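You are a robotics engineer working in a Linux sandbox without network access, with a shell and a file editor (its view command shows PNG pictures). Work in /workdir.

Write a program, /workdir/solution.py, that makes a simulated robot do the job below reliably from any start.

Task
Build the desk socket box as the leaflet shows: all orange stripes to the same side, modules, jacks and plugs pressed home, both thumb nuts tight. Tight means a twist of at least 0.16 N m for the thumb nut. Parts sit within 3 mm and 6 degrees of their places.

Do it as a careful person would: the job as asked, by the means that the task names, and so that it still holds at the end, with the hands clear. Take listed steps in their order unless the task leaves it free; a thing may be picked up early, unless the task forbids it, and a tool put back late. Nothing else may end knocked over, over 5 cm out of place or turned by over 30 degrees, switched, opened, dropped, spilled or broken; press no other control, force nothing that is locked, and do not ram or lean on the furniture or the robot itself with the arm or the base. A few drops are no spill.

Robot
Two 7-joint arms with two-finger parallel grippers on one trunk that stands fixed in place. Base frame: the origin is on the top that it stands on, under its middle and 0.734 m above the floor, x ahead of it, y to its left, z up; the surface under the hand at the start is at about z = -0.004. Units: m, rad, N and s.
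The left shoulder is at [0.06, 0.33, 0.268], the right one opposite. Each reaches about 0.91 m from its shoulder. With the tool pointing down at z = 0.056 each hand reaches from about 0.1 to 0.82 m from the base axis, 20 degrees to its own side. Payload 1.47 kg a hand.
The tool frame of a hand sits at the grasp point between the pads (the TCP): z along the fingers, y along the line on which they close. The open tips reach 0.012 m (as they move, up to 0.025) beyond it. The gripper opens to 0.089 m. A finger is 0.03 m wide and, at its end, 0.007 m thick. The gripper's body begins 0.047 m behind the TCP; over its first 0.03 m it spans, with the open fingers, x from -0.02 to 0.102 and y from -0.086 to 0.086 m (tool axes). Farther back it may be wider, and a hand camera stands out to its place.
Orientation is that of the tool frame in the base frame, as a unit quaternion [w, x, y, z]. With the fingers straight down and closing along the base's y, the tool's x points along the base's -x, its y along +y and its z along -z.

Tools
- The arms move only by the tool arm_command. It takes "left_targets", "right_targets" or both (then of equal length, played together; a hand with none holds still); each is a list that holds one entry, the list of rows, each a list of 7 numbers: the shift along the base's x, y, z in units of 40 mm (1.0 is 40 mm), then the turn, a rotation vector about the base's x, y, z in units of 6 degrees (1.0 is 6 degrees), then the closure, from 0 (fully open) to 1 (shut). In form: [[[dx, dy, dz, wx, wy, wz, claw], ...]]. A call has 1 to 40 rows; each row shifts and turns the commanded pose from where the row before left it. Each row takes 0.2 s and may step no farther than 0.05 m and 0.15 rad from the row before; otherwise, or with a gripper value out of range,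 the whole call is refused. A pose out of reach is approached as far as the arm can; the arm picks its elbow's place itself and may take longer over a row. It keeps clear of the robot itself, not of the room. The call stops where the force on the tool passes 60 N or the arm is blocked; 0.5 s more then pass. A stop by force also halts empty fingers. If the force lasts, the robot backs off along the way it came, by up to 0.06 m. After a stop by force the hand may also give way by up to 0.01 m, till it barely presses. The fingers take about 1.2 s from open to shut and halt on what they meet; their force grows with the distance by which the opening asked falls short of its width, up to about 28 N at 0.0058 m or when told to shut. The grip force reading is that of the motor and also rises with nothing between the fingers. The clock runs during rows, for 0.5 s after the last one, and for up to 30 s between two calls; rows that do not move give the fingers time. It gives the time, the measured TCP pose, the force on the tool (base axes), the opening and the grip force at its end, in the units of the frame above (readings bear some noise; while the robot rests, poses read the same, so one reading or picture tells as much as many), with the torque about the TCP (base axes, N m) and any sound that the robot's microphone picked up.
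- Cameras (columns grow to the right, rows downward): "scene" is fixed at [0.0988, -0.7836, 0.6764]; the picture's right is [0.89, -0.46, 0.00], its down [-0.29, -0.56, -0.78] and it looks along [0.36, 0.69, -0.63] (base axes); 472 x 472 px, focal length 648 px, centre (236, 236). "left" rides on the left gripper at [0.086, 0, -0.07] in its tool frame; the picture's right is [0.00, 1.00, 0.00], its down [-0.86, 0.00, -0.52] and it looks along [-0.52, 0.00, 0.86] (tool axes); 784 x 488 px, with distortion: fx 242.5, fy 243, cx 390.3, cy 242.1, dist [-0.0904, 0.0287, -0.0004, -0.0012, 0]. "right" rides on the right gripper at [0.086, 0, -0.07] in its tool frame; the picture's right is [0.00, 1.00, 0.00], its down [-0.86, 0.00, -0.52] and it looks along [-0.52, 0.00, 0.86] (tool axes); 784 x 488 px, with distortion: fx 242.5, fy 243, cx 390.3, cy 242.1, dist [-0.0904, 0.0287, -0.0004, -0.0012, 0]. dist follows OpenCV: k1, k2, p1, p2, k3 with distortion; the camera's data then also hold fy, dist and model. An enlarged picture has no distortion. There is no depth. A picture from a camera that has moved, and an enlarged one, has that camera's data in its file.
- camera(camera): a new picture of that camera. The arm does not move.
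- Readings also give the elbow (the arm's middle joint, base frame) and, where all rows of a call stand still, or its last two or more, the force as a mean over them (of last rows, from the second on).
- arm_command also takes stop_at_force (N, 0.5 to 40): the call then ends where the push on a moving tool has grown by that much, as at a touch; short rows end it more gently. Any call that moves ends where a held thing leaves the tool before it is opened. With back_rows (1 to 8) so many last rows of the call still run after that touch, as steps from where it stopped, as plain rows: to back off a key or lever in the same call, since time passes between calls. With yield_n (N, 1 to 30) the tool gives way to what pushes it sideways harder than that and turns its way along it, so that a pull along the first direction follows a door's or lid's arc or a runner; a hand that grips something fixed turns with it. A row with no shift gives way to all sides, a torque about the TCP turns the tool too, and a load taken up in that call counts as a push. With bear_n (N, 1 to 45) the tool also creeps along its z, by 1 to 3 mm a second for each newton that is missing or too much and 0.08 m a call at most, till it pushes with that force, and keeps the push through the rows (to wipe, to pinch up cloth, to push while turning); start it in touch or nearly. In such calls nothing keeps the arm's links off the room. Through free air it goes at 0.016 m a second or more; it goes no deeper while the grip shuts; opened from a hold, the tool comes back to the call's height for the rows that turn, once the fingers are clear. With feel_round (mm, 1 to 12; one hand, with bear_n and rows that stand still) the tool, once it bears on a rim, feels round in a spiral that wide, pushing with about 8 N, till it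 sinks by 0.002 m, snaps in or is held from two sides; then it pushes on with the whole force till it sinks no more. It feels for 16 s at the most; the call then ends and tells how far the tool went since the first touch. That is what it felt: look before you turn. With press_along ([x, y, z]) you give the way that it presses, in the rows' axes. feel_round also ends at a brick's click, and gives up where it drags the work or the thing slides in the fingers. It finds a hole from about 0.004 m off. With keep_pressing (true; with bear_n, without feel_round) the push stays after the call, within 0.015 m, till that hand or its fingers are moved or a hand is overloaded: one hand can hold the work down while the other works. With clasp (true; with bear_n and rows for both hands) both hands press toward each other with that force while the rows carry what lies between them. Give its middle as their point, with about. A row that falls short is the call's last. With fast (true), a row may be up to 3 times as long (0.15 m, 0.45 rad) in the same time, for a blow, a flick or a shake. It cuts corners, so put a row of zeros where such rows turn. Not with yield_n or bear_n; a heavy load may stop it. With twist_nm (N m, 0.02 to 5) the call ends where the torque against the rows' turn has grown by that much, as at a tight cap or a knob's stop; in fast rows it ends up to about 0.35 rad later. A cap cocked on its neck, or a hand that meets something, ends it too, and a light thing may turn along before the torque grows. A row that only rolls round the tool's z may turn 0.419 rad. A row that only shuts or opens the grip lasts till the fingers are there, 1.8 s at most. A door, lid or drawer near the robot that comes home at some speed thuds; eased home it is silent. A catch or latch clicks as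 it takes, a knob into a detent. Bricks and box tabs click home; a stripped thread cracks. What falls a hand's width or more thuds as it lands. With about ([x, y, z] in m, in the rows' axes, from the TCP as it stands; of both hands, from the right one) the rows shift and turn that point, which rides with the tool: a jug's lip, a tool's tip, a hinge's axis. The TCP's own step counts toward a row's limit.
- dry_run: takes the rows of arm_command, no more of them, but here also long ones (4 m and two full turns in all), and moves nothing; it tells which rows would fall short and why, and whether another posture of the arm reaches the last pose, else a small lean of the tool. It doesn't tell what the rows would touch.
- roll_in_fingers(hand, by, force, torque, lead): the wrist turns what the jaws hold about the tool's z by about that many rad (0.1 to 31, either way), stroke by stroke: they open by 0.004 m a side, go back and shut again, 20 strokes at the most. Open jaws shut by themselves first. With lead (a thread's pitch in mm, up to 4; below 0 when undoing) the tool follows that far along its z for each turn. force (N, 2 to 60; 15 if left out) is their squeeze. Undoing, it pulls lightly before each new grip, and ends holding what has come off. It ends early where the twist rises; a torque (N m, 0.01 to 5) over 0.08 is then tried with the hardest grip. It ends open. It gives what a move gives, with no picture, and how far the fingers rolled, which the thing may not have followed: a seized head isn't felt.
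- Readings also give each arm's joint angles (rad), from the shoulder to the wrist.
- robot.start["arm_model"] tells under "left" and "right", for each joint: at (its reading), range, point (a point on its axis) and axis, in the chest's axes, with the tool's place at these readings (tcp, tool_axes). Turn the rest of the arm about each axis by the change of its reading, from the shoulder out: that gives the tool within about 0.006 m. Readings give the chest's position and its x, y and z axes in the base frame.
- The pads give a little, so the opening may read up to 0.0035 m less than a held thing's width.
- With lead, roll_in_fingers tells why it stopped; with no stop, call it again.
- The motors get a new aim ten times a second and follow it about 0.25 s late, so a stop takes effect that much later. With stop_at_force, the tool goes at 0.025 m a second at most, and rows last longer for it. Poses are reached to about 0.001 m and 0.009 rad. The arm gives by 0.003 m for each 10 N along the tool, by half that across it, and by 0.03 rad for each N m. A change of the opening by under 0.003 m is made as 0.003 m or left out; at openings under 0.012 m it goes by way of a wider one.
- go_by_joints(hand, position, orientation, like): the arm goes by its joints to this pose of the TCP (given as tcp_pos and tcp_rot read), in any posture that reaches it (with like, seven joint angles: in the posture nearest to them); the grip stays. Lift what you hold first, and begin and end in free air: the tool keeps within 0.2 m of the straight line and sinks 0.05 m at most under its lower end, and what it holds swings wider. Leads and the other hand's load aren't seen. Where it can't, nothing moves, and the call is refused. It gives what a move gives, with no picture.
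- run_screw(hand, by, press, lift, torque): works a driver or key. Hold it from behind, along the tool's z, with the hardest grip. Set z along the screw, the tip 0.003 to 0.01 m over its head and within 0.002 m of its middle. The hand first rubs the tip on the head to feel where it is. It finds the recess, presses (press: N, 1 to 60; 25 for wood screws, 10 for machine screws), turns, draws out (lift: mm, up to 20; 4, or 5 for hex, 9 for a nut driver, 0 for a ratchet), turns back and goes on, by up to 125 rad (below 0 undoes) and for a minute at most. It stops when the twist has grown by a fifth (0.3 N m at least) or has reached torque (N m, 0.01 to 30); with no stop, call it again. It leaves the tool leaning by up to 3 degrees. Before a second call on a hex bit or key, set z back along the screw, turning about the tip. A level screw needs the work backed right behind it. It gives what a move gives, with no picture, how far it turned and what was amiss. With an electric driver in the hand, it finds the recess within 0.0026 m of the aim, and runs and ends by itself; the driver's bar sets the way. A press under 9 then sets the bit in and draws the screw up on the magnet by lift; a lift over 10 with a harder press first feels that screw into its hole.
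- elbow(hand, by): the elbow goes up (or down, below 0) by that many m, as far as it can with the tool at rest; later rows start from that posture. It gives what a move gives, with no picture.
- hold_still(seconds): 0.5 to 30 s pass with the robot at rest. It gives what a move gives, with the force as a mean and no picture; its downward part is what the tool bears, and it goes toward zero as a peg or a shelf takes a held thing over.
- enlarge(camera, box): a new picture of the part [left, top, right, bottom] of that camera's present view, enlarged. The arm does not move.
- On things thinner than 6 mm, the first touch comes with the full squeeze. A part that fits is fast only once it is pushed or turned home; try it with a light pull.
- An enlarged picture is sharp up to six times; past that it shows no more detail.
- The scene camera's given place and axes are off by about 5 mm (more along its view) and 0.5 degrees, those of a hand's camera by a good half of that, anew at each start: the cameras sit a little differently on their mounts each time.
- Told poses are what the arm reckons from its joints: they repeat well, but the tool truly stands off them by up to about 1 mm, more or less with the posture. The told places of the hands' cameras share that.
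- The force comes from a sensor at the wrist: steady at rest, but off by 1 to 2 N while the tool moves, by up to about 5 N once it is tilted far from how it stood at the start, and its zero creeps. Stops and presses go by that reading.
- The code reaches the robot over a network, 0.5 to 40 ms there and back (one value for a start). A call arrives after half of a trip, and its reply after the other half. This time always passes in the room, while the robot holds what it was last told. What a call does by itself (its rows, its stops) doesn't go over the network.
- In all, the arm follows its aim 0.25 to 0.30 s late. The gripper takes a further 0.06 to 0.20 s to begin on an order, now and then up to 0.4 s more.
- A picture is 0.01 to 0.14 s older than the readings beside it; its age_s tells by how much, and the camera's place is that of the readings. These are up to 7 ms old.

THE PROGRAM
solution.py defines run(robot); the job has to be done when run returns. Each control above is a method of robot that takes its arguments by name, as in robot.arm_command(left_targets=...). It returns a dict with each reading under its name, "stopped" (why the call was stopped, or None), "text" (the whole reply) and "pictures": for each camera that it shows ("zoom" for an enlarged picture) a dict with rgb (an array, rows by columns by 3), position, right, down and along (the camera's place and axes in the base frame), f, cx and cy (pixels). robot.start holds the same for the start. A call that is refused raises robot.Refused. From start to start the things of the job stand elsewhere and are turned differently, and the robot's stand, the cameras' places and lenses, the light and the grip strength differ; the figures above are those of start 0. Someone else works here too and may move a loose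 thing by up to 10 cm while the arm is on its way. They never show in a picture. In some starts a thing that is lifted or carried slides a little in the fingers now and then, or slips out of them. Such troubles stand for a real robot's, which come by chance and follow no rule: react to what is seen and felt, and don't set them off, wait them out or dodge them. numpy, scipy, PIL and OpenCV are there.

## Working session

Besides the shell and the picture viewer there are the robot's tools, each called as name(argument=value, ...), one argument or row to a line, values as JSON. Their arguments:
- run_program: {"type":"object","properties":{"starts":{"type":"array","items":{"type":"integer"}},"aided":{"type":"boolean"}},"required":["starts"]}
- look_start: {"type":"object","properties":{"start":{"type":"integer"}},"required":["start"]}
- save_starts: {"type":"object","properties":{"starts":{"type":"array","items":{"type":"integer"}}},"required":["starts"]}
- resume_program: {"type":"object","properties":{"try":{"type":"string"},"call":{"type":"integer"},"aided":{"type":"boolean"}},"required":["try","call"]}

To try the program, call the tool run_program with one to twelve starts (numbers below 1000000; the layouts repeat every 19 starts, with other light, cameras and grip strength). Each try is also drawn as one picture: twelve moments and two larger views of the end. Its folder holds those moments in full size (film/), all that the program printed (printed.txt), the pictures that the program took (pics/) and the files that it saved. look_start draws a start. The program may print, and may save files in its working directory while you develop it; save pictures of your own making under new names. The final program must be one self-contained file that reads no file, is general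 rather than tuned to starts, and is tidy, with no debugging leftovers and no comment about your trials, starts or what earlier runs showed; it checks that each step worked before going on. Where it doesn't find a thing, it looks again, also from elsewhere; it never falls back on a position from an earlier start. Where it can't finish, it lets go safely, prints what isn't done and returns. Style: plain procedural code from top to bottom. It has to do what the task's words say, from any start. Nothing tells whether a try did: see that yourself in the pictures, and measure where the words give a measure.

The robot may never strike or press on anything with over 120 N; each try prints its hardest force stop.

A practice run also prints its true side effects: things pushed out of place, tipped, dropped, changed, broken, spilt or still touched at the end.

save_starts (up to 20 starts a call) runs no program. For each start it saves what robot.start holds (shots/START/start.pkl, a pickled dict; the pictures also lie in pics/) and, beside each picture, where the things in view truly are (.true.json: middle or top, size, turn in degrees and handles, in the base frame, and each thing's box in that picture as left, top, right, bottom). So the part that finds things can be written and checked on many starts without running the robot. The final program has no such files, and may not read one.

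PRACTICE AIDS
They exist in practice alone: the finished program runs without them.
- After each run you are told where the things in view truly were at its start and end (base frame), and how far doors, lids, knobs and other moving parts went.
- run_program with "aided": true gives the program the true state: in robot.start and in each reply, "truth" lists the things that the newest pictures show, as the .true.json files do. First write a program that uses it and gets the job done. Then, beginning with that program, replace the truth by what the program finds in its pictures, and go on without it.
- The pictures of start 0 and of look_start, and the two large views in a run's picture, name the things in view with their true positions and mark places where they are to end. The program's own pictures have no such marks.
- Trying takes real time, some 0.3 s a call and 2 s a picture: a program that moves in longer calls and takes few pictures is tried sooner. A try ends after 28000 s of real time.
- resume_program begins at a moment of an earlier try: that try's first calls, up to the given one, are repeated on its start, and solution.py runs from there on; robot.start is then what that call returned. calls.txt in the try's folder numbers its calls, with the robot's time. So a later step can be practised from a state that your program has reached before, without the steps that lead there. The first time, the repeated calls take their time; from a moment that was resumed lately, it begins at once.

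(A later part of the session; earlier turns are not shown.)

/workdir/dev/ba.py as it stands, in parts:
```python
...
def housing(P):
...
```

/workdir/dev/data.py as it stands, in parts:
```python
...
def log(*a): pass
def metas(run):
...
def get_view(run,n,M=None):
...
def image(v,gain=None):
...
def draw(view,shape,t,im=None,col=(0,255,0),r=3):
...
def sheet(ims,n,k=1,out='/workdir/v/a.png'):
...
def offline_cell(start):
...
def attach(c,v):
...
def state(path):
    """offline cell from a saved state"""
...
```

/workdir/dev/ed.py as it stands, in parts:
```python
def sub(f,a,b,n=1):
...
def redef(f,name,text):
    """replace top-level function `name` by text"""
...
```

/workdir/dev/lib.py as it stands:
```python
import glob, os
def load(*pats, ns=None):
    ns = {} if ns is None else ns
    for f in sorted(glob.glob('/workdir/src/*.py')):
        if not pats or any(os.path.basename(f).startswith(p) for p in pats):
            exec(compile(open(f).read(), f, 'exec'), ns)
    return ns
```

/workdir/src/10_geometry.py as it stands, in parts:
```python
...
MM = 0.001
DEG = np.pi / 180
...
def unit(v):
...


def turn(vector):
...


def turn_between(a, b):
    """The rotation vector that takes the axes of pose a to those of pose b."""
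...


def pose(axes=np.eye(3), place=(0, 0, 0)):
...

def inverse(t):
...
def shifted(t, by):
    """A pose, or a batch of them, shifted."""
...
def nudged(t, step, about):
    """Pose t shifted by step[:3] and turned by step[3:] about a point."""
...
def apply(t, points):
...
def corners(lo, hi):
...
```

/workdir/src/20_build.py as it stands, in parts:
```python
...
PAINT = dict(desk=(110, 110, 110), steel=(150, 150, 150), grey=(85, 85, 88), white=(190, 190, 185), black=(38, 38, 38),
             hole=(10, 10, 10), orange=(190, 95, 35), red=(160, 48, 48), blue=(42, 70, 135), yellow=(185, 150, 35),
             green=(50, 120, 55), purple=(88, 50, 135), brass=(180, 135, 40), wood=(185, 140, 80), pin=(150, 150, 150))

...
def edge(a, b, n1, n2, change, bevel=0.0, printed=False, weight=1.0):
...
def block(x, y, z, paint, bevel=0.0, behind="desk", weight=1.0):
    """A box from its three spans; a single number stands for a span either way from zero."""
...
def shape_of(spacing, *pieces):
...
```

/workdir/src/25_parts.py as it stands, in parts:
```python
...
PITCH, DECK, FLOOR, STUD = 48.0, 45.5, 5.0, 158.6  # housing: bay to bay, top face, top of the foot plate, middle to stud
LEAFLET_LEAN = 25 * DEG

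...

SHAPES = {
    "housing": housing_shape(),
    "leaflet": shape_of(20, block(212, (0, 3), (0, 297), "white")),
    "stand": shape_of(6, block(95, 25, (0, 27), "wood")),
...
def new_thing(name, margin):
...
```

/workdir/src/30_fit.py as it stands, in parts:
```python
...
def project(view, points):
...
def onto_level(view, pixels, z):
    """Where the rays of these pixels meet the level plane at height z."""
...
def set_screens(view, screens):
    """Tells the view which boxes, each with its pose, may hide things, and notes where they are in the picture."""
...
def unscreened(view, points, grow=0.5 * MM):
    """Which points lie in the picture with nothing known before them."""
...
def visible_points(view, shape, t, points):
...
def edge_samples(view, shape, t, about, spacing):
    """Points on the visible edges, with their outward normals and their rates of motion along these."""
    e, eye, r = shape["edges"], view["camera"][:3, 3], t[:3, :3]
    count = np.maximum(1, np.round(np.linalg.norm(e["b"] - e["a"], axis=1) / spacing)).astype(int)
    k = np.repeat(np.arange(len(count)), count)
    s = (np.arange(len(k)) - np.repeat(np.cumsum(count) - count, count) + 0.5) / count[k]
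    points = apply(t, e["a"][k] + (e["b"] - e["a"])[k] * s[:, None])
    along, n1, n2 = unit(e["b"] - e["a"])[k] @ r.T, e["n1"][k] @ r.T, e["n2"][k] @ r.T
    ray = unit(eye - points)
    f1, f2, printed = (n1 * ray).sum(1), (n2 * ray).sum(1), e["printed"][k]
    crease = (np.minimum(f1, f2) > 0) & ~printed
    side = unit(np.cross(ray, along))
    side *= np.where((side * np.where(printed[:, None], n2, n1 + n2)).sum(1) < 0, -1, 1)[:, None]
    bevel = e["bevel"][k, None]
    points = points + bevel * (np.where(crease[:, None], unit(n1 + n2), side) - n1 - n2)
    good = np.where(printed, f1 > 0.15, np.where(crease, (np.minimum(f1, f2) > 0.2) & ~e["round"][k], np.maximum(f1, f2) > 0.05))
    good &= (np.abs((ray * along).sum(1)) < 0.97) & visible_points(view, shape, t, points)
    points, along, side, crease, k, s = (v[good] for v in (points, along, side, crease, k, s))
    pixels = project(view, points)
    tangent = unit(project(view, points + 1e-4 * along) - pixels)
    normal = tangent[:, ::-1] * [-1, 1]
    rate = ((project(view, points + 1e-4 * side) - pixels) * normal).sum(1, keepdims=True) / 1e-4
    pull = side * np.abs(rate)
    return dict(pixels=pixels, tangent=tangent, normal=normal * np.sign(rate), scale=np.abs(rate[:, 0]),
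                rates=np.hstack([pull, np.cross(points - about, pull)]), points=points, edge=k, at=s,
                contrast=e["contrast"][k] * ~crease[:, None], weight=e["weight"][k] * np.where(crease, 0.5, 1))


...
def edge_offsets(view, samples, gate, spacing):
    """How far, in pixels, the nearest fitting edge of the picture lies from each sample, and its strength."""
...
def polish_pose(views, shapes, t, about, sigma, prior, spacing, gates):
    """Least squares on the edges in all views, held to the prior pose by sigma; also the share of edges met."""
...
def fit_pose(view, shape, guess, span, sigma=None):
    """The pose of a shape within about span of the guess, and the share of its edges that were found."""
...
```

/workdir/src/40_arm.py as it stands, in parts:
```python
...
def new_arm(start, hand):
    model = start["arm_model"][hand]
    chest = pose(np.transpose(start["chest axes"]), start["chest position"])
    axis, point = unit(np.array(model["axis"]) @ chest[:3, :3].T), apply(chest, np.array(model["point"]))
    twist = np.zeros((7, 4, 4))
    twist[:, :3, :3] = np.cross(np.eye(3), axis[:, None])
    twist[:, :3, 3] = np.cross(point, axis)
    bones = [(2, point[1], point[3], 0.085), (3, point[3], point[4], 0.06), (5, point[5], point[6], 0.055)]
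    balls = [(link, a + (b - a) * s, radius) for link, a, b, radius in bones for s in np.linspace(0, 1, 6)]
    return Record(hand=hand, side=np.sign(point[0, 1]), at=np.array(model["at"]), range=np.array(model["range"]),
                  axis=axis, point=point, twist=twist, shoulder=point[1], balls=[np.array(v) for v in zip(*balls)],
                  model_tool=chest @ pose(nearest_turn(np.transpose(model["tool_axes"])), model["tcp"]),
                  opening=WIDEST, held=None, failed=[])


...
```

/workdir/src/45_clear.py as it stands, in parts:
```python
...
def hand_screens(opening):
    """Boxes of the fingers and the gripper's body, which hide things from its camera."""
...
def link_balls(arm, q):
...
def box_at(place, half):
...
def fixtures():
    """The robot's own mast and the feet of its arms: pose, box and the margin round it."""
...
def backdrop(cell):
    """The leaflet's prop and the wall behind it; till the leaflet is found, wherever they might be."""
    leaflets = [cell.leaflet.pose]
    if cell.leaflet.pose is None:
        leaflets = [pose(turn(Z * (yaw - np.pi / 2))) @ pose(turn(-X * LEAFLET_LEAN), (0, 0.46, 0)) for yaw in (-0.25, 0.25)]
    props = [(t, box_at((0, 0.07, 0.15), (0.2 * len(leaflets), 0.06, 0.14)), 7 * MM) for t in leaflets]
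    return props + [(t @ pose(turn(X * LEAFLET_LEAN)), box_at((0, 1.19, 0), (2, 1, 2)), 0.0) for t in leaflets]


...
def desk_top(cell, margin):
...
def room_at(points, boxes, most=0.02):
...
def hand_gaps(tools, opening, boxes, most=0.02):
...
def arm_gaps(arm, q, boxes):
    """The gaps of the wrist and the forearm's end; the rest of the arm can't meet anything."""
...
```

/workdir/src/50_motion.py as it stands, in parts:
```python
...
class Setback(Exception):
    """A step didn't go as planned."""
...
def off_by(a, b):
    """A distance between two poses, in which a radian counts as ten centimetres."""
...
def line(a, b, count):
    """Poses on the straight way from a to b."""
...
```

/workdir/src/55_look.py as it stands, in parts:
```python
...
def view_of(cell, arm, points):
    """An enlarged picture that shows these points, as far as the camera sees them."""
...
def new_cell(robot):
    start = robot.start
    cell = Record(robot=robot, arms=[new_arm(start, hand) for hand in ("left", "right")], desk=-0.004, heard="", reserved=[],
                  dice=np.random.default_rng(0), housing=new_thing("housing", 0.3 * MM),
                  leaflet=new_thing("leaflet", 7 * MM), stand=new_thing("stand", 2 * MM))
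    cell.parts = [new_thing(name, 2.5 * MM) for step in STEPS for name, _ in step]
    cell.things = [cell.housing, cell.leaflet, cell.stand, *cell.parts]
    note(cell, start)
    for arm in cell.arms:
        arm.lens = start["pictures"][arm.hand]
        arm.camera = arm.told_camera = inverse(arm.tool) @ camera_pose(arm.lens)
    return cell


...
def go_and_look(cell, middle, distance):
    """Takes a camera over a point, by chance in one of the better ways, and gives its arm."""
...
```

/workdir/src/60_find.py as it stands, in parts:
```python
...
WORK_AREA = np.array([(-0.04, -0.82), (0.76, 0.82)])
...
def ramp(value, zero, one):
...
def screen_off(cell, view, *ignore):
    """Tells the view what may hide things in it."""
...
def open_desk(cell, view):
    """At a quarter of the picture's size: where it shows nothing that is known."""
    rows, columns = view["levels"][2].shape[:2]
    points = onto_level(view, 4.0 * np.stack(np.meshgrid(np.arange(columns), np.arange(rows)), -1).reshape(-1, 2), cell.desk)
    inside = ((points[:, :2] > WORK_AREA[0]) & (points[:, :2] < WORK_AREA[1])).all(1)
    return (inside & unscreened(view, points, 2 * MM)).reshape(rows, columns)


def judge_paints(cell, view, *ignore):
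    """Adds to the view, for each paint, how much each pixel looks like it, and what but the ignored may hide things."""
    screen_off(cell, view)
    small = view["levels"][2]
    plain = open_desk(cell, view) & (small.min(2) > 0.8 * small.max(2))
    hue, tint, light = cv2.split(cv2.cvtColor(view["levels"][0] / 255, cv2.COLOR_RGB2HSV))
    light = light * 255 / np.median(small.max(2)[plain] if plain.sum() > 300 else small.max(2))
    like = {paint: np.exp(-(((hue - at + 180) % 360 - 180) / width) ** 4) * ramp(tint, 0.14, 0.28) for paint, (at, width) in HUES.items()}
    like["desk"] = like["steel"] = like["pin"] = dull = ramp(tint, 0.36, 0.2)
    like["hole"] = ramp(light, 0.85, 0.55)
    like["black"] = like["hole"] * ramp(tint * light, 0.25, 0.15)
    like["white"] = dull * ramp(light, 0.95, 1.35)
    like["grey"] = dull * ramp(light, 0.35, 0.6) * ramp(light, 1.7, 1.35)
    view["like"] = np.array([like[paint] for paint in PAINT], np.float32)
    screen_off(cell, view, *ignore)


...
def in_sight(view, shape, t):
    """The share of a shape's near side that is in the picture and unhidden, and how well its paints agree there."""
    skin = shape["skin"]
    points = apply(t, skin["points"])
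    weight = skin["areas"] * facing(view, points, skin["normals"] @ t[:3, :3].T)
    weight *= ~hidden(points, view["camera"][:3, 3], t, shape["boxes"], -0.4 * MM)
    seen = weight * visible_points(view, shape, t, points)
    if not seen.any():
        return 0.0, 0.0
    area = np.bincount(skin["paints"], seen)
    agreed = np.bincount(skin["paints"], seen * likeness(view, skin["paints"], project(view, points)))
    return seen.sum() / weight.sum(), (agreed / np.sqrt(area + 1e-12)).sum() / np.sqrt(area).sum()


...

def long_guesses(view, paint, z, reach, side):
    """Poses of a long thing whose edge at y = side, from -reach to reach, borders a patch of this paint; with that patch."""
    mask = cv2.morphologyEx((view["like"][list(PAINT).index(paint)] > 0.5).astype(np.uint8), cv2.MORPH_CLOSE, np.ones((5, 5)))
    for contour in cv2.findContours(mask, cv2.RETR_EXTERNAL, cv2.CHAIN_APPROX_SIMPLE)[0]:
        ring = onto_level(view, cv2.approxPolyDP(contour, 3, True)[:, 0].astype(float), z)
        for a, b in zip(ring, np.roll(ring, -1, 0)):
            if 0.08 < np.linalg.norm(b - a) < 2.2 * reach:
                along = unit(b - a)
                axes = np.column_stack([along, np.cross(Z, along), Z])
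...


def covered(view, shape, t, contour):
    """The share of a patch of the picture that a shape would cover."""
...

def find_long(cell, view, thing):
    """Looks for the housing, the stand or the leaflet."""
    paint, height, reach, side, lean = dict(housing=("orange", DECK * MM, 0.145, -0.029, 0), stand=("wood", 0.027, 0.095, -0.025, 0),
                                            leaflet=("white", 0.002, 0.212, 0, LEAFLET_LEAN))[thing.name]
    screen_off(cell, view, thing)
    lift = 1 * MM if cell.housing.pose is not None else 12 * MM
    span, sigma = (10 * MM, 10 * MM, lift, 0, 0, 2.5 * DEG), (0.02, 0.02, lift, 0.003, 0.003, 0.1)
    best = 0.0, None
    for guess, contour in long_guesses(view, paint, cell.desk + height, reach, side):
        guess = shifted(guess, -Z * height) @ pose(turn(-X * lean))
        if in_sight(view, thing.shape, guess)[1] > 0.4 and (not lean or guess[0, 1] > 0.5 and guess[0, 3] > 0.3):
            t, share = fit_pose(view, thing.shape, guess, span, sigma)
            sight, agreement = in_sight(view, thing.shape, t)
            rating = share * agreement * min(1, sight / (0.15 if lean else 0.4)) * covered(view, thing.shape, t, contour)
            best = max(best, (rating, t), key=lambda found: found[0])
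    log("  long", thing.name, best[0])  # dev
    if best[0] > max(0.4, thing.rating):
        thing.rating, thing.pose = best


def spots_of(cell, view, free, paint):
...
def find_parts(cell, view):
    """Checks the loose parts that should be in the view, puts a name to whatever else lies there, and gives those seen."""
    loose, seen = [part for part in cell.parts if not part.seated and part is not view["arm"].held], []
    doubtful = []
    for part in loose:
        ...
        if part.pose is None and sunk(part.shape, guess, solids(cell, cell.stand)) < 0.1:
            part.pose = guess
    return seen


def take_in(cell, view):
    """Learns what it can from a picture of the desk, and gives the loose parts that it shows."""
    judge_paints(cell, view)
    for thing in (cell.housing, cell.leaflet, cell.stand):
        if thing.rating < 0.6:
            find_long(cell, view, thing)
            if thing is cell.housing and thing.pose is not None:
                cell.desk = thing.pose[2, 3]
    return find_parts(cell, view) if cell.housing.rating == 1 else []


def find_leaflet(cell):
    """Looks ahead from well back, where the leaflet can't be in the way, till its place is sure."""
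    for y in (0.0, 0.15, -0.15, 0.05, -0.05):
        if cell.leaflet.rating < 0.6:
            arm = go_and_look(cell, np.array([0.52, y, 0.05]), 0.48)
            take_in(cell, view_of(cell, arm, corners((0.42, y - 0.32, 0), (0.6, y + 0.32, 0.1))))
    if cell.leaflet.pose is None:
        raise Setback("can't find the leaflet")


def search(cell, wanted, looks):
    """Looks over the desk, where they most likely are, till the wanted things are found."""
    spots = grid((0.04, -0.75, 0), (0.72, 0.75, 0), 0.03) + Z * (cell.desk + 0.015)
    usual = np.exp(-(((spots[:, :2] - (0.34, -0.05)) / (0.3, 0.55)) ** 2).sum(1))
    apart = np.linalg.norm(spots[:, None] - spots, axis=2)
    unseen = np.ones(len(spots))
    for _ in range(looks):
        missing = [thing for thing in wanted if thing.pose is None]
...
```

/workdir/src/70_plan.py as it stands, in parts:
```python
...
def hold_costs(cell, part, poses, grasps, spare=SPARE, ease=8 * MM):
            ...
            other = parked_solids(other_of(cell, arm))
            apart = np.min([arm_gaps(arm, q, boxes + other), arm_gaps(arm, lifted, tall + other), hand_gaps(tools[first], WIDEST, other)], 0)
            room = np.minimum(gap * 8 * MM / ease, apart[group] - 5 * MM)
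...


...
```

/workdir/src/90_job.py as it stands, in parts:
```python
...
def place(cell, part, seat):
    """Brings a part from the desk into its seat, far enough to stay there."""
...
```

```bash
cd /workdir; cat > /tmp/t.py <<'E'
exec(open('/workdir/dev/data.py').read())
ims=[]
for run,t in (('030_start33',614),('030_start32',488),('030_start38',1739)):
  for f in sorted(glob.glob('runs/%s/state/*.pkl'%run)):
    d=pickle.load(open(f,'rb'))
    if abs(d['t']-t)<3:
        c=state(f); a=min(c.arms,key=lambda a:abs(a.tool[1,3])); lf=c.leaflet
        m,r=link_balls(a,a.q[None])
        print(run,a.hand,a.q,a.tool[:3,3],'leaflet',lf.pose[:3,3],np.degrees(np.arctan2(lf.pose[1,0],lf.pose[0,0])),lf.rating)
        for nm,B in (('leaf',[(lf.pose,lf.shape['boxes'][0],0)]),('back',backdrop(c)),('fix',fixtures())):
            print(' ',nm,hand_gaps(a.tool[None],a.width,B,.3),(room_at(m[0],B,.5)-r)[3:]*1000//1)
        print('  wrist in leaflet',apply(inverse(lf.pose),m[0,[11,17]]).ravel())
        M=metas('runs/'+run)
        n=[i for i,m in enumerate(M) if m['things'][1][1] is not None and np.allclose(m['things'][1][1],lf.pose)][0]
        v=get_view('runs/'+run,n,M); ims.append(draw(v,lf.shape,lf.pose,r=10))
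sheet(ims,3,.55)
E
python3 /tmp/t.py
```

```text
030_start33 right [ 0.646  1.028  0.105  1.278  1.433  0.925 -2.236] [0.507 0.267 0.063] leaflet [ 0.496 -0.185  0.006] -93.92340761404618 0.7520543976985902
  leaf [0.049] [325. 297. 269. 294. 241. 189. 136.  84.  34.  39.  33.  33.  37.  46.  59.]
  back [0.057] [328. 300. 272. 297. 244. 192. 139.  87.  40.  45.  41.  41.  46.  54.  66.]
  fix [0.3] [210. 226. 251. 276. 285. 289. 307. 334. 368. 373. 379. 386. 391. 387. 384.]
  wrist in leaflet [-0.236 -0.092  0.174 -0.323 -0.027  0.117]
030_start32 right [ 0.742  0.939 -0.033  1.028  0.073  1.529 -0.131] [0.501 0.076 0.081] leaflet [ 0.388  0.838 -0.003] -85.80395071316103 0.6283174452289533
  leaf [0.3] [415. 415. 415. 440. 440. 440. 440. 440. 440. 445. 445. 445. 445. 445. 445.]
  back [0.029] [390. 348. 306. 331. 276. 220. 165. 110.  55.  60.  54.  48.  43.  37.  32.]
  fix [0.3] [201. 213. 235. 260. 289. 326. 356. 392. 433. 438. 433. 429. 426. 424. 423.]
  wrist in leaflet [ 0.768 -0.076  0.341  0.742 -0.002  0.247]
030_start38 right [ 1.272  1.264 -0.014  1.328  0.88  -0.792 -0.435] [0.449 0.31  0.032] leaflet [ 0.529 -0.011 -0.006] -90.32709534334678 0.49779576383754703
  leaf [0.089] [415. 404. 391. 416. 382. 347. 312. 279. 251. 256. 236. 216. 196. 178. 160.]
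  back [0.097] [415. 407. 394. 419. 385. 350. 315. 283. 256. 261. 241. 221. 201. 183. 165.]
  fix [0.162] [103.  82.  78. 103. 100.  76.  74. 103.  66.  71.  84. 100. 119. 138. 159.]
  wrist in leaflet [-0.194 -0.303 -0.074 -0.237 -0.215  0.   ]
```

View /workdir/v/a.png

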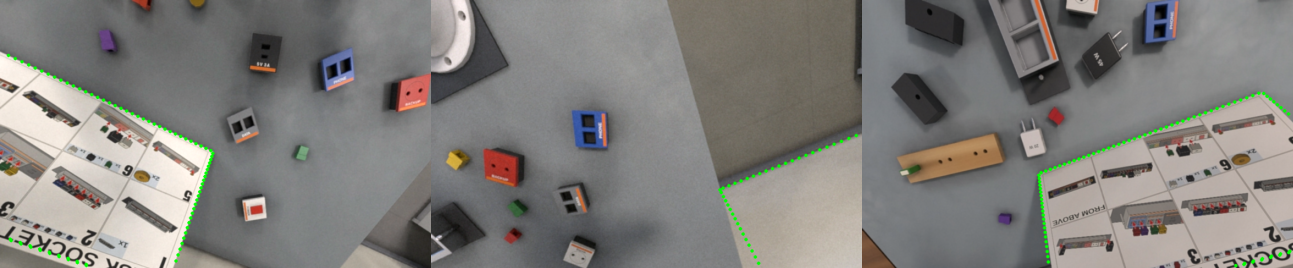

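```bash
cd /workdir; cat > /tmp/e.py <<'E'
exec(open('/workdir/dev/ed.py').read())
sub('20','wood=(185, 140, 80), pin=(150, 150, 150))','wood=(185, 140, 80), pin=(150, 150, 150), print=(190, 190, 185))')
sub('25','block(212, (0, 3), (0, 297), "white")','block(212, (0, 3), (0, 297), "print")')
sub('60','''    view["like"] = np.array(''','''    like["print"] = ramp(cv2.dilate(cv2.morphologyEx(light, cv2.MORPH_BLACKHAT, np.ones((9, 9))) / (light + 0.5), np.ones((45, 45))), 0.06, 0.14)
    view["like"] = np.array(''')
sub('40','''(5, point[5], point[6], 0.055)]''','''(5, point[5], point[6], 0.06),
             (4, point[5] - 0.04 * axis[5], point[5] + 0.04 * axis[5], 0.06)]''')
sub('70','arm_gaps(arm, q, boxes + other)','arm_gaps(arm, q, boxes + other + [desk_top(cell, 0)])')
sub('55','new_thing("leaflet", 7 * MM)','new_thing("leaflet", 9 * MM)')
E
python3 /tmp/e.py; cat > dev/lf2.py <<'E'
exec(open('/workdir/dev/data.py').read())
ims=[]
for run in sorted(glob.glob('runs/%s*'%sys.argv[1])):
    M=metas(run); out=[]
    for n in map(int,sys.argv[2:]):
        c=offline_cell(0); v=attach(c,get_view(run,n,M)); c.desk=M[-1]['desk']; judge_paints(c,v); find_long(c,v,c.leaflet); lf=c.leaflet
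        out.append('%.2f %s'%(lf.rating,None if lf.pose is None else (lf.pose[:3,3],np.array(in_sight(v,lf.shape,lf.pose)))))
        ims.append(image(v) if lf.pose is None else draw(v,lf.shape,lf.pose,r=12))
    print(run[-7:],out)
sheet(ims,4,.4)
E
python3 dev/lf2.py 030 7 8
```

```text
start26 ['0.45 (array([ 0.457, -0.138, -0.021]), array([0.95, 1.  ]))', '0.73 (array([ 0.457, -0.136, -0.018]), array([0.582, 1.   ]))']
start30 ['0.00 None', '0.79 (array([ 0.504, -0.127, -0.011]), array([0.721, 1.   ]))']
start32 ['0.00 None', '0.00 None']
start33 ['0.48 (array([ 0.497, -0.181, -0.007]), array([0.673, 1.   ]))', '0.00 None']
start35 ['0.54 (array([ 0.503, -0.069, -0.016]), array([0.985, 0.998]))', '0.85 (array([ 0.502, -0.071, -0.008]), array([0.781, 1.   ]))']
start38 ['0.58 (array([ 0.529, -0.014, -0.01 ]), array([0.779, 1.   ]))', '0.83 (array([ 0.526, -0.014, -0.008]), array([0.781, 1.   ]))']
```

View /workdir/v/a.png

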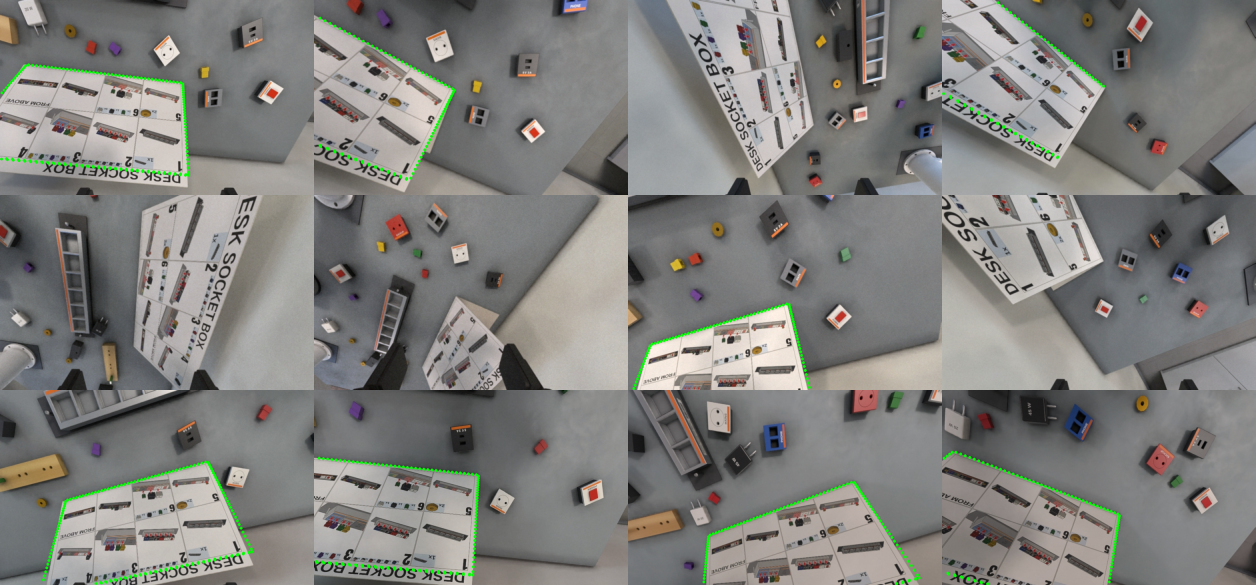

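```bash
cd /workdir; cat > /tmp/t.py <<'E'
exec(open('/workdir/dev/data.py').read())
ims=[]; sift=cv2.SIFT_create()
for s in (26,30,32,35,38):
    run='runs/030_start%d'%s; M=metas(run); V=[get_view(run,n,M) for n in (7,8)]; desk=M[-1]['desk']
    K=[sift.detectAndCompute(cv2.cvtColor(image(v,90),cv2.COLOR_BGR2GRAY),None) for v in V]
    mm=[a for a,b in cv2.BFMatcher().knnMatch(K[0][1],K[1][1],k=2) if a.distance<0.8*b.distance]
    p=[np.array([K[0][0][m.queryIdx].pt for m in mm]),np.array([K[1][0][m.trainIdx].pt for m in mm])]
    Ps=[np.array([[v['f'],0,v['centre'][0]],[0,v['f'],v['centre'][1]],[0,0,1]])@inverse(v['camera'])[:3] for v in V]
    Xs=cv2.triangulatePoints(*Ps,p[0].T,p[1].T); Xs=(Xs[:3]/Xs[3]).T
    ok=(np.linalg.norm(project(V[0],Xs)-p[0],axis=1)<2.5)&(Xs[:,2]>desk+.04)&(Xs[:,0]>.45); Xs=Xs[ok]
    if len(Xs)<8: print(s,len(Xs)); continue
    for _ in range(5):
        c0=Xs.mean(0); n=np.linalg.svd(Xs-c0)[2][2]; d=np.abs((Xs-c0)@n); Xs=Xs[d<max(2.5*d.std(),.003)]
    n*=np.sign(n[2]); u=unit(np.cross(Z,n)); w=np.cross(n,u); foot=c0-w*(c0[2]-desk)/w[2]
    print(s,len(Xs),'lean',np.degrees(np.arcsin(n[2])),foot)
    a,b=np.meshgrid(np.arange(-300,400,2),np.arange(420,-20,-2)); px=project(V[0],foot+(a[...,None]*u+b[...,None]*w)*MM)
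    im=cv2.remap(image(V[0],90),px.astype(np.float32),None,1)
    for h in (0,300,350,400): cv2.line(im,(0,(420-h)//2),(350,(420-h)//2),(0,0,255))
    ims.append(im)
sheet(ims,4)
E
python3 /tmp/t.py
```

```text
26 0Traceback (most recent call last):
  File "/tmp/t.py", line 6, in <module>
    mm=[a for a,b in cv2.BFMatcher().knnMatch(K[0][1],K[1][1],k=2) if a.distance<0.8*b.distance]
                     ~~~~~~~~~~~~~~~~~~~~~~~~^^^^^^^^^^^^^^^^^^^^^
cv2.error: OpenCV(4.12.0) /io/opencv/modules/features2d/src/matchers.cpp:761: error: (-215:Assertion failed) _queryDescriptors.type() == trainDescType in function 'knnMatchImpl'
```

View /workdir/v/a.png

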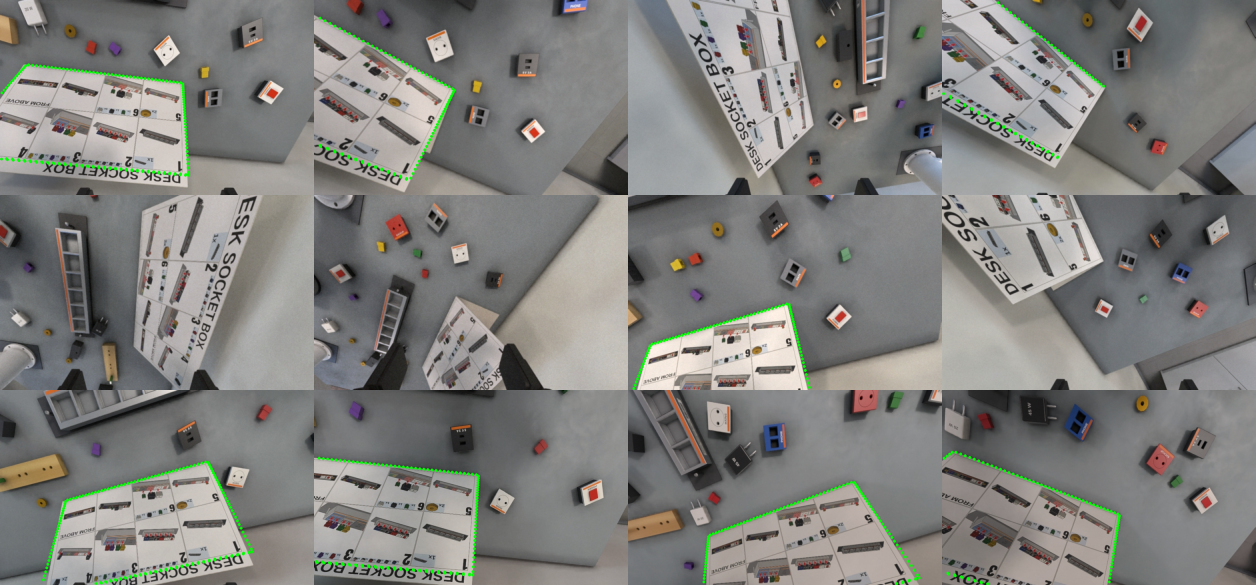

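```bash
cd /workdir; sed -i 's/image(v,90)/image(v,1)/; s/image(V\[0\],90)/image(V[0],1)/' /tmp/t.py; rm v/a.png; python3 /tmp/t.py
```

```text
26 192 lean 30.31653464373781 [ 0.464 -0.034 -0.008]
30 117 lean 29.989767384158323 [ 0.496 -0.062 -0.003]
32 10 lean 31.6204112889313 [ 0.513 -0.041 -0.003]
35 237 lean 29.551107195304436 [ 0.488 -0.006 -0.001]
38 182 lean 29.07572651108112 [ 0.531  0.034 -0.004]
```

View /workdir/v/a.png

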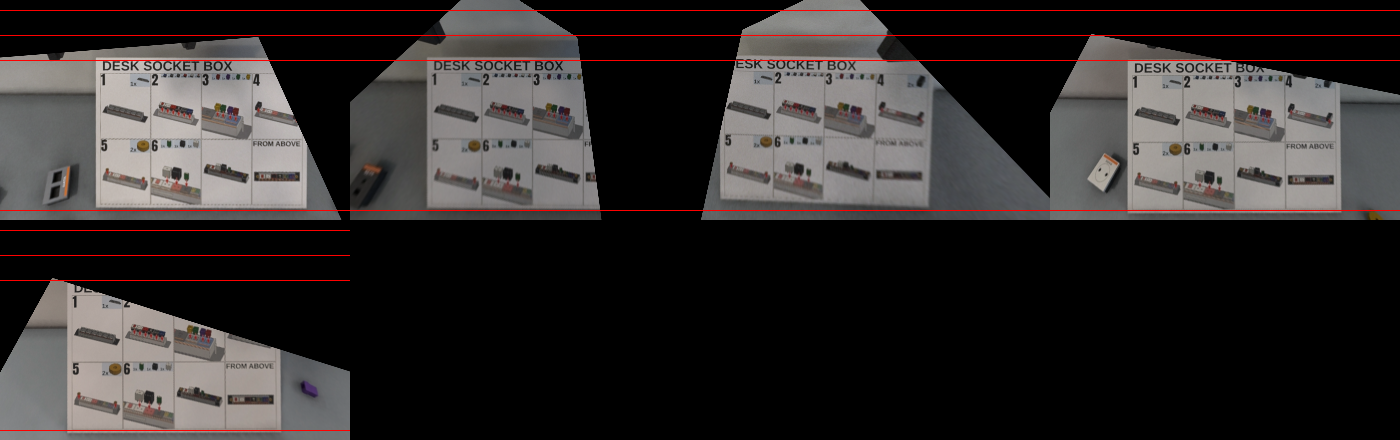

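```bash
cd /workdir; cat > /tmp/e.py <<'E'
exec(open('/workdir/dev/ed.py').read())
sub('25','LEAFLET_LEAN = 25 * DEG','LEAFLET_LEAN = 30 * DEG')
sub('25','block(212, (0, 3), (0, 297), "print")','block(211, (0, 3), (1, 302), "print")')
sub('40','point[5] - 0.04 * axis[5], point[5] + 0.04 * axis[5]','point[5] - 0.05 * axis[5], point[5] + 0.05 * axis[5]')
sub('60','(points[:, :2] < WORK_AREA[1])).all(1)\n','(points[:, :2] < WORK_AREA[1])).all(1) & (room_at(points, backdrop(cell)) > 0)\n')
sub('45','''    props = [(t, box_at((0, 0.07, 0.15), (0.2 * len(leaflets), 0.06, 0.14)), 7 * MM) for t in leaflets]''','''    props = [(t, box_at((0, 0.09, 0.15), (0.2 * len(leaflets), 0.08, 0.14)), 7 * MM) for t in leaflets]''')
E
python3 /tmp/e.py; python3 dev/lf2.py 030 7 8 | sed 's/array//g'; python3 dev/lf2.py 028 7 8 9| sed 's/array//g'
```

```text
start26 ['0.73 (([ 0.455, -0.135, -0.005]), ([0.947, 0.987]))', '0.85 (([ 0.455, -0.135, -0.005]), ([0.572, 1.   ]))']
start30 ['0.47 (([ 0.325, -0.35 , -0.009]), ([0.176, 0.969]))', '0.62 (([ 0.503, -0.128,  0.   ]), ([0.714, 1.   ]))']
start32 ['0.48 (([ 0.513,  0.013, -0.001]), ([0.958, 1.   ]))', '0.00 None']
start33 ['0.69 (([ 0.496, -0.185, -0.005]), ([0.647, 1.   ]))', '0.00 None']
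start35 ['0.80 (([ 0.5  , -0.071,  0.001]), ([0.949, 0.999]))', '0.00 None']
start38 ['0.92 (([ 0.526, -0.013, -0.   ]), ([0.722, 1.   ]))', '1.00 (([ 0.524, -0.012, -0.002]), ([0.773, 1.   ]))']
start19 ['1.00 (([ 0.525, -0.01 , -0.004]), ([0.186, 1.   ]))', '0.00 None', '0.00 None']
start21 ['0.00 None', '0.00 None', '0.00 None']
start22 ['0.69 (([ 0.324,  0.252, -0.006]), ([0.138, 0.752]))', '0.00 None', '0.41 (([ 0.347,  0.369, -0.006]), ([0.289, 0.654]))']
start23 ['0.53 (([0.351, 0.093, 0.004]), ([0.33 , 0.844]))', '0.57 (([ 0.326, -0.008, -0.004]), ([0.48 , 0.812]))', '0.00 None']
start24 ['0.97 (([ 0.455, -0.349, -0.004]), ([0.145, 1.   ]))', '0.00 None', '0.91 (([ 0.454, -0.346, -0.003]), ([0.249, 0.91 ]))']
start25 ['0.00 None', '0.00 None', '0.00 None']
```

```bash
cd /workdir; cat > /tmp/e.py <<'E'
exec(open('/workdir/dev/ed.py').read())
sub('25','shape_of(20, block(211, (0, 3), (1, 302), "print")),','leaflet_shape(),')
sub('25','''SHAPES = {''','''def leaflet_shape():
    rules = [edge((x, 0, 12), (x, 0, 265), -Y, X, np.zeros(3), 0, True, 0.5) for x in (-101, 0, 101)]
    return shape_of(20, block(211, (0, 3), (1, 302), "print"), dict(edges=rules))


SHAPES = {''')
redef('60','long_guesses','''
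def patches_of(view, paint):
    """The outlines of the patches of a paint, by a loose and by a strict measure."""
    masks = [(view["like"][list(PAINT).index(paint)] > least).astype(np.uint8) for least in (0.45, 0.95)]
    return [contour for mask in masks
            for contour in cv2.findContours(cv2.morphologyEx(mask, cv2.MORPH_CLOSE, np.ones((5, 5))), cv2.RETR_EXTERNAL, cv2.CHAIN_APPROX_SIMPLE)[0]]


def long_guesses(view, paint, z, reach, side):
    """Poses of a long thing whose edge at y = side, from -reach to reach, borders a patch of this paint; with that patch."""
    for contour in patches_of(view, paint):
        ring = onto_level(view, cv2.approxPolyDP(contour, 3, True)[:, 0].astype(float), z)
        for a, b in zip(ring, np.roll(ring, -1, 0)):
            if 0.08 < np.linalg.norm(b - a) < 2.2 * reach:
                along = unit(b - a)
                axes = np.column_stack([along, np.cross(Z, along), Z])
                on_line = (ring[np.abs((ring - a) @ axes[:, 1]) < 8 * MM] - a) @ along
                for end, s in ((a + on_line.min() * along, -1), (a + on_line.max() * along, 1)):
                    if unscreened(view, end + s * 0.015 * along[None])[0]:
                        yield pose(axes, end - axes @ (s * reach, side, 0)), contour
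''')
redef('60','find_long','''
def find_long(cell, view, thing):
    """Looks for the housing, the stand or the leaflet, which faces the robot from behind the work."""
    paint, height, reach, side, lean = dict(housing=("orange", DECK * MM, 0.145, -0.029, 0), stand=("wood", 0.027, 0.095, -0.025, 0),
                                            leaflet=("white", 0.002, 0.211, 0, LEAFLET_LEAN))[thing.name]
    screen_off(cell, view, thing)
    lift = 1 * MM if cell.housing.rating == 1 else 12 * MM
    span, sigma = (10 * MM, 10 * MM, lift, 0, 0, 2.5 * DEG), (0.02, 0.02, lift, 0.003, 0.003, 0.1)
    best = 0.0, None
    for guess, contour in long_guesses(view, paint, cell.desk + height, reach, side):
        guess = shifted(guess, -Z * height) @ pose(turn(-X * lean))
        if in_sight(view, thing.shape, guess)[1] > 0.4 and (not lean or guess[1, 0] < -0.8 and guess[0, 3] > 0.38):
            t, share = fit_pose(view, thing.shape, guess, span, sigma)
            sight, agreement = in_sight(view, thing.shape, t)
            rating = share * agreement * min(1, sight / 0.4) * (agreement if lean else covered(view, thing.shape, t, contour))
            best = max(best, (rating, t), key=lambda found: found[0])
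    log("  long", thing.name, best[0])  # dev
    if best[0] > max(0.4, thing.rating):
        thing.rating, thing.pose = best
''')
redef('60','take_in','''
def take_in(cell, view):
    """Learns what it can from a picture of the desk."""
    judge_paints(cell, view)
    for thing in (cell.housing, cell.stand):
        if thing.rating < 0.6:
            find_long(cell, view, thing)
            if thing is cell.housing and thing.pose is not None:
                cell.desk = thing.pose[2, 3]
    if cell.housing.rating == 1:
        find_parts(cell, view)
''')
redef('60','find_leaflet','''
def find_leaflet(cell):
    """Looks ahead from well back, where the leaflet can't be in the way, till two pictures agree on its place."""
    leaflet, found = new_thing("leaflet", 0), []
    for y in (-0.05, 0.1, -0.2, 0.2, -0.3, 0.0):
        arm = go_and_look(cell, np.array([0.52, found[-1][1, 3] if leaflet.rating else y, 0.05]), 0.48)
        view = view_of(cell, arm, corners((0.42, -0.6, 0), (0.6, 0.6, 0.1)))
        judge_paints(cell, view)
        leaflet.rating = 0.0
        find_long(cell, view, leaflet)
        take_in(cell, view)
        if leaflet.rating and any(off_by(t, leaflet.pose) < 0.02 for t in found):
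            cell.leaflet.pose = leaflet.pose
            return
        found += [leaflet.pose] * bool(leaflet.rating)
    raise Setback("can't find the leaflet")
''')
sub('60','''puts a name to whatever else lies there, and gives those seen."""''','''and puts a name to whatever else lies there."""''')
sub('60','''            part.pose = guess
    return seen
''','''            part.pose = guess
''')
E
python3 /tmp/e.py; python3 dev/lf2.py 030 7 8 | sed 's/array//g'; python3 dev/lf2.py 028 7 8 9| sed 's/array//g'
cat > /tmp/t.py <<'E'
exec(open('/workdir/dev/data.py').read())
ims=[]; S=SHAPES['stick light']
for s,ns in ((38,(203,204)),(35,(146,147)),(33,(206,201))):
    run='runs/030_start%d'%s; M=metas(run)
    for n in ns:
        v=get_view(run,n,M); m=M[n-1]; t=m['tool']@m['in_hand'] if m['held'] else m['things'][-1][1]
        im=draw(v,S,t,r=4); p=project(v,apply(t,np.array([0,0,.03]))).astype(int); x=np.clip(p[0]-110,0,560)
        ims.append(im[:,x:x+220])
sheet(ims,6)
E
python3 /tmp/t.py
```

```text
start26 ['0.91 (([ 0.456, -0.134, -0.006]), ([0.947, 0.987]))', '0.93 (([ 0.454, -0.135, -0.004]), ([0.572, 1.   ]))']
start30 ['0.87 (([ 0.502, -0.124,  0.   ]), ([0.779, 0.999]))', '0.95 (([ 0.502, -0.125, -0.001]), ([0.713, 1.   ]))']
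start32 ['0.87 (([ 0.513,  0.013, -0.001]), ([0.958, 1.   ]))', '0.93 (([ 0.514,  0.013, -0.   ]), ([0.76, 1.  ]))']
start33 ['0.96 (([ 0.495, -0.182, -0.002]), ([0.636, 1.   ]))', '0.88 (([ 0.496, -0.183, -0.004]), ([0.411, 1.   ]))']
start35 ['0.94 (([ 0.5  , -0.072,  0.001]), ([0.95 , 0.999]))', '0.92 (([ 0.5  , -0.07 ,  0.002]), ([0.789, 1.   ]))']
start38 ['0.96 (([ 0.526, -0.013,  0.   ]), ([0.722, 1.   ]))', '0.97 (([ 0.524, -0.011, -0.003]), ([0.772, 1.   ]))']
start19 ['0.00 None', '0.00 None', '0.00 None']
start21 ['0.00 None', '0.00 None', '0.00 None']
start22 ['0.00 None', '0.00 None', '0.00 None']
start23 ['0.00 None', '0.00 None', '0.00 None']
start24 ['0.00 None', '0.00 None', '0.52 (([ 0.453, -0.346, -0.002]), ([0.249, 0.91 ]))']
start25 ['0.00 None', '0.00 None', '0.00 None']
```

View /workdir/v/a.png

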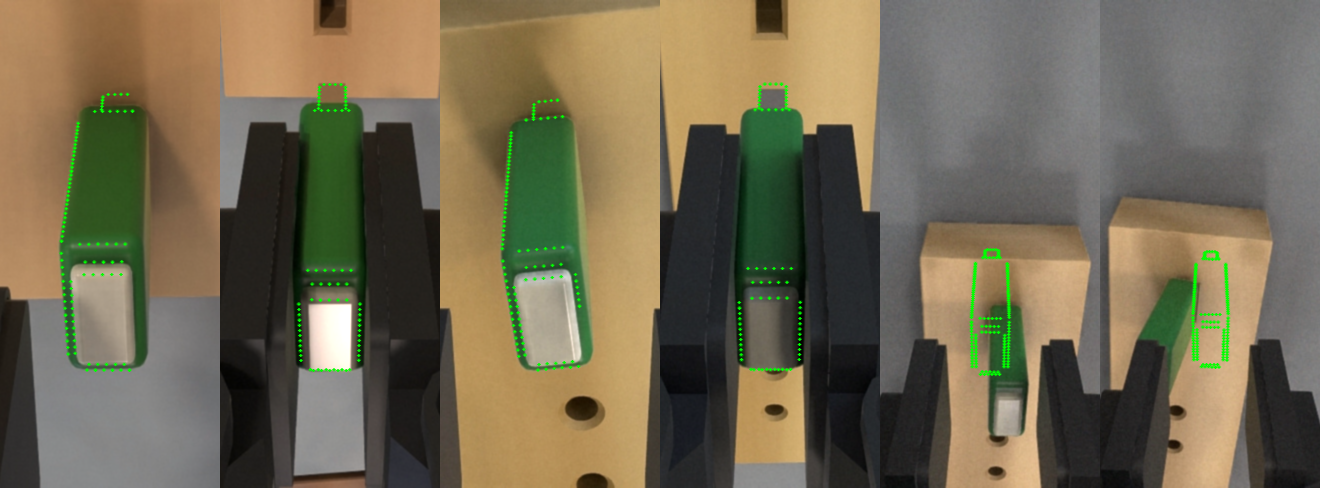

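```bash
cd /workdir; cat > /tmp/e.py <<'E'
exec(open('/workdir/dev/ed.py').read())
sub('30','''    bevel = e["bevel"][k, None]
    points = points + bevel * (np.where(crease[:, None], unit(n1 + n2), side) - n1 - n2)
''','')
sub('30','''visible_points(view, shape, t, points)
    points, along,''','''visible_points(view, shape, t, points)
    points = points + e["bevel"][k, None] * (np.where(crease[:, None], unit(n1 + n2), side) - n1 - n2)
    points, along,''')
E
python3 /tmp/e.py; cat > dev/ld.py <<'E'
exec(open('/workdir/dev/data.py').read())
import re
def first_loads(pat,name=None):
    """(run, picture number) of the first look at the load after each pick"""
    for run in sorted(glob.glob('runs/%s*'%pat)):
        g=None
        for l in open(run+'/log.txt'):
            if ' gripped ' in l: g=l
            elif ' picture ' in l and g:
                if name is None or name in g: yield run,int(l.split()[2])
                g=None
def load_view(run,n,M):
    v=get_view(run,n,M); m=M[n-1]; v['camera']=m['hand_camera']; set_screens(v,[(np.eye(4),b) for b in hand_screens(m['width'])]); return v,m
def judge(v,shape,in_hand):
    middle=apply(in_hand,shape['middle']); span = np.array([4 * MM, 0.8 * MM, 4 * MM, 1.5 * DEG, 6 * DEG, 1.5 * DEG])
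    t, share = fit_pose(v, shape, in_hand, 0.3 * span, (0.15 * MM, 0.1 * MM, 0.15 * MM, 0.2 * DEG, 0.2 * DEG, 0.1 * DEG))
    slides = [np.array([x * MM, 0, z * MM, 0, angle * DEG, 0]) for x, z in ((0, 0), (0, 7), (-6, 3), (6, 3)) for angle in (-11, 0, 11)]
    slid, better = max((fit_pose(v, shape, nudged(in_hand, slide, middle), span, 0.4 * span) for slide in slides), key=lambda fit: fit[1] - 3 * off_by(fit[0], t))
    return t,share,slid,better,(apply(slid,shape['middle'])-middle)/MM,turn_between(in_hand,slid)[1]/DEG
if __name__=='__main__':
    MM_={}; out={}
    for run,n in first_loads(sys.argv[1],sys.argv[2] if len(sys.argv)>2 else None):
        M=MM_.setdefault(run,None) or metas(run); MM_[run]=M; v,m=load_view(run,n,M)
        if not m['held']: continue
        t,share,slid,better,d,a=judge(v,SHAPES[m['held']],m['in_hand'])
        out.setdefault(m['held'].split()[-1],[]).append('%s%.0f/%.0f(%.1f,%.1f,%.0f)'%('*%s:%d:'%(run[-2:],n)*bool(better>share+.15+3*off_by(slid,t)),share*100,better*100,d[0],d[2],a))
    for k,o in out.items(): print(k,len(o),' '.join(x for x in o if len(sys.argv)>2 or x[0]=='*'))
E
python3 dev/ld.py 030 light; python3 dev/ld.py 030
```

```text
light 5 64/74(-2.3,4.3,2) *32:177:41/65(1.8,-0.4,-5) *33:247:12/57(-0.7,-3.4,14) 54/69(-3.8,5.9,-2) *38:204:49/75(-1.3,3.9,-0)
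module 39 *38:33:56/93(-0.1,-0.6,-0) *38:48:61/88(-0.8,0.5,-2)
jack 61 *30:51:66/84(-0.2,-0.6,-0) *30:61:77/92(-1.3,0.4,-0) *30:66:48/100(0.6,-1.0,2) *30:76:65/100(-1.8,2.8,10) *30:86:42/100(-1.9,3.9,10) *32:58:70/88(1.5,-0.8,-0) *32:90:51/72(1.6,-1.4,1) *33:26:73/95(-0.1,-0.2,7) *35:79:33/75(-0.7,3.2,1) *38:63:70/100(0.6,0.9,-0) *38:73:57/78(1.6,-1.5,1) *38:78:33/94(0.3,1.2,0) *38:88:34/73(1.2,-1.0,1) *38:105:81/100(-0.2,0.7,-1)
cap 16 
nut 15 
charger 10 *35:132:77/95(-1.7,1.2,-2) *38:182:23/62(-10.2,0.7,12)
light 5 *32:177:41/65(1.8,-0.4,-5) *33:247:12/57(-0.7,-3.4,14) *38:204:49/75(-1.3,3.9,-0)
adaptor 8 *30:167:40/83(1.3,2.0,-1) *32:184:20/84(-1.5,1.7,-1) *32:189:47/83(-0.3,2.1,-3) *33:188:26/94(-2.6,2.4,1) *33:198:68/95(-1.3,0.4,-1) *35:142:70/95(-1.2,0.5,-0) *38:192:59/80(-1.7,1.7,-1)
```

```bash
cd /workdir; cat > /tmp/t.py <<'E'
__name__='x'
exec(open('/workdir/dev/ld.py').read())
D=[]
for pat in ('027','028','030'):
  for run,n in first_loads(pat,'light'):
    M=metas(run); v,m=load_view(run,n,M)
    if run[-2:]!='33': D.append((v,m['in_hand'])); w=get_view(run,n-1,M); D.append((w,M[n-2]['things'][-1][1]))
def shp(p): return shape_of(2, block(p[0], p[1], (p[2], p[3]), "green", p[4]), block(p[5], p[6], (p[3]-1, 48), "white", 0.8, "green"), block(6, p[7], (0, p[2]), "pin"))
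def score(p):
    S=shp(p); r=[]
    for v,t in D[::2]:
        t,_=polish_pose([v],[S],t,S['middle'],np.array([.05*MM,.1*MM,.05*MM,.002,.001,.002]),t,2*MM,(.5*MM,))
        s=edge_samples(v,S,t,t[:3,3],1*MM); o,st=edge_offsets(v,s,.8*MM,2*MM); r.append(np.average(np.exp(-(o/s['scale']/(.35*MM))**2)*st,weights=s['weight']))
    return np.mean(r)
p=np.array([10,5,12,46,1.9,7,3.8,2.25]); best=score(p); print(best)
for st in (.6,.3,.15):
  for i in range(8):
    for d in (-st,st):
      while True:
        q=p.copy(); q[i]+=d
        if i==4 and q[i]>=2: break
        s=score(q)
        if s<=best: break
        p,best=q,s
print(p,best); S=shp(p); ims=[]
for v,t in D[::2]:
    t2,share,slid,better,d,a=judge(v,S,t); print('%.2f %.2f'%(share,better),d,round(a))
    im=draw(v,S,t,r=4); im=draw(v,S,slid,im,(0,0,255),3); ims.append(im[40:420,300:490])
sheet(ims,7)
E
python3 /tmp/t.py
```

```text
Traceback (most recent call last):
  File "/tmp/t.py", line 6, in <module>
    M=metas(run); v,m=load_view(run,n,M)
                      ~~~~~~~~~^^^^^^^^^
  File "<string>", line 13, in load_view
KeyError: 'hand_camera'
```

View /workdir/v/a.png

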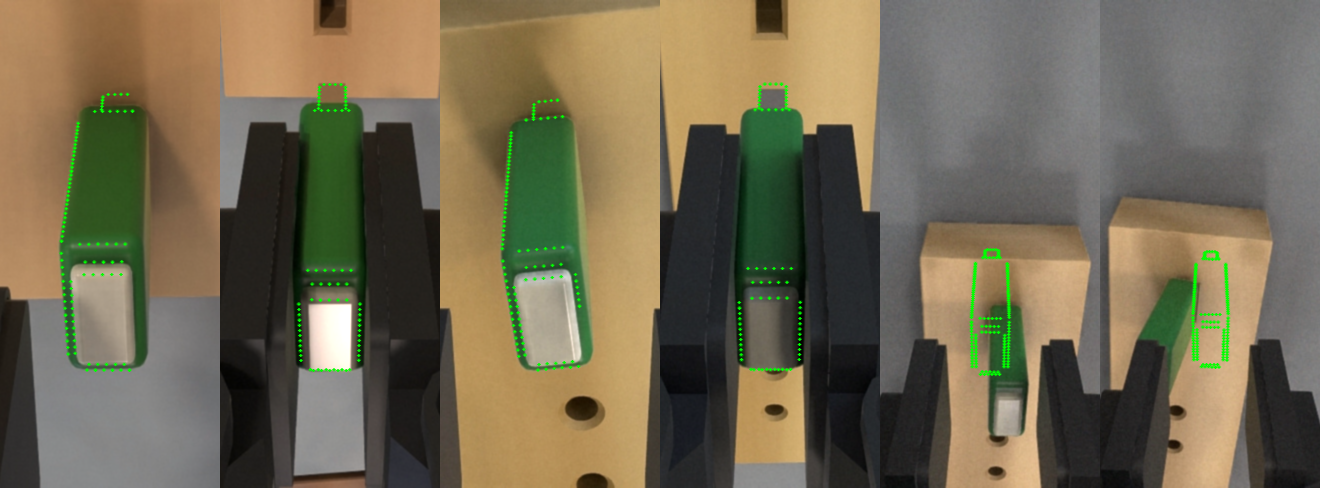

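```bash
cd /workdir; rm v/a.png; sed -i "s/('027','028','030')/('028','030')/" /tmp/t.py; python3 /tmp/t.py
```

```text
0.33476538745799955
[10.15  4.4  11.55 47.35  0.4   7.45  3.5   2.25] 0.4008300466065683
0.78 0.82 [-0.192 -0.186 -0.204] -1
0.63 0.65 [-0.026  0.371  0.289] -1
0.69 0.77 [-0.079  0.008  0.402] -2
0.69 0.68 [-0.113  0.041  0.052] -4
0.70 0.79 [ 2.582  0.004 -1.84 ] -3
```

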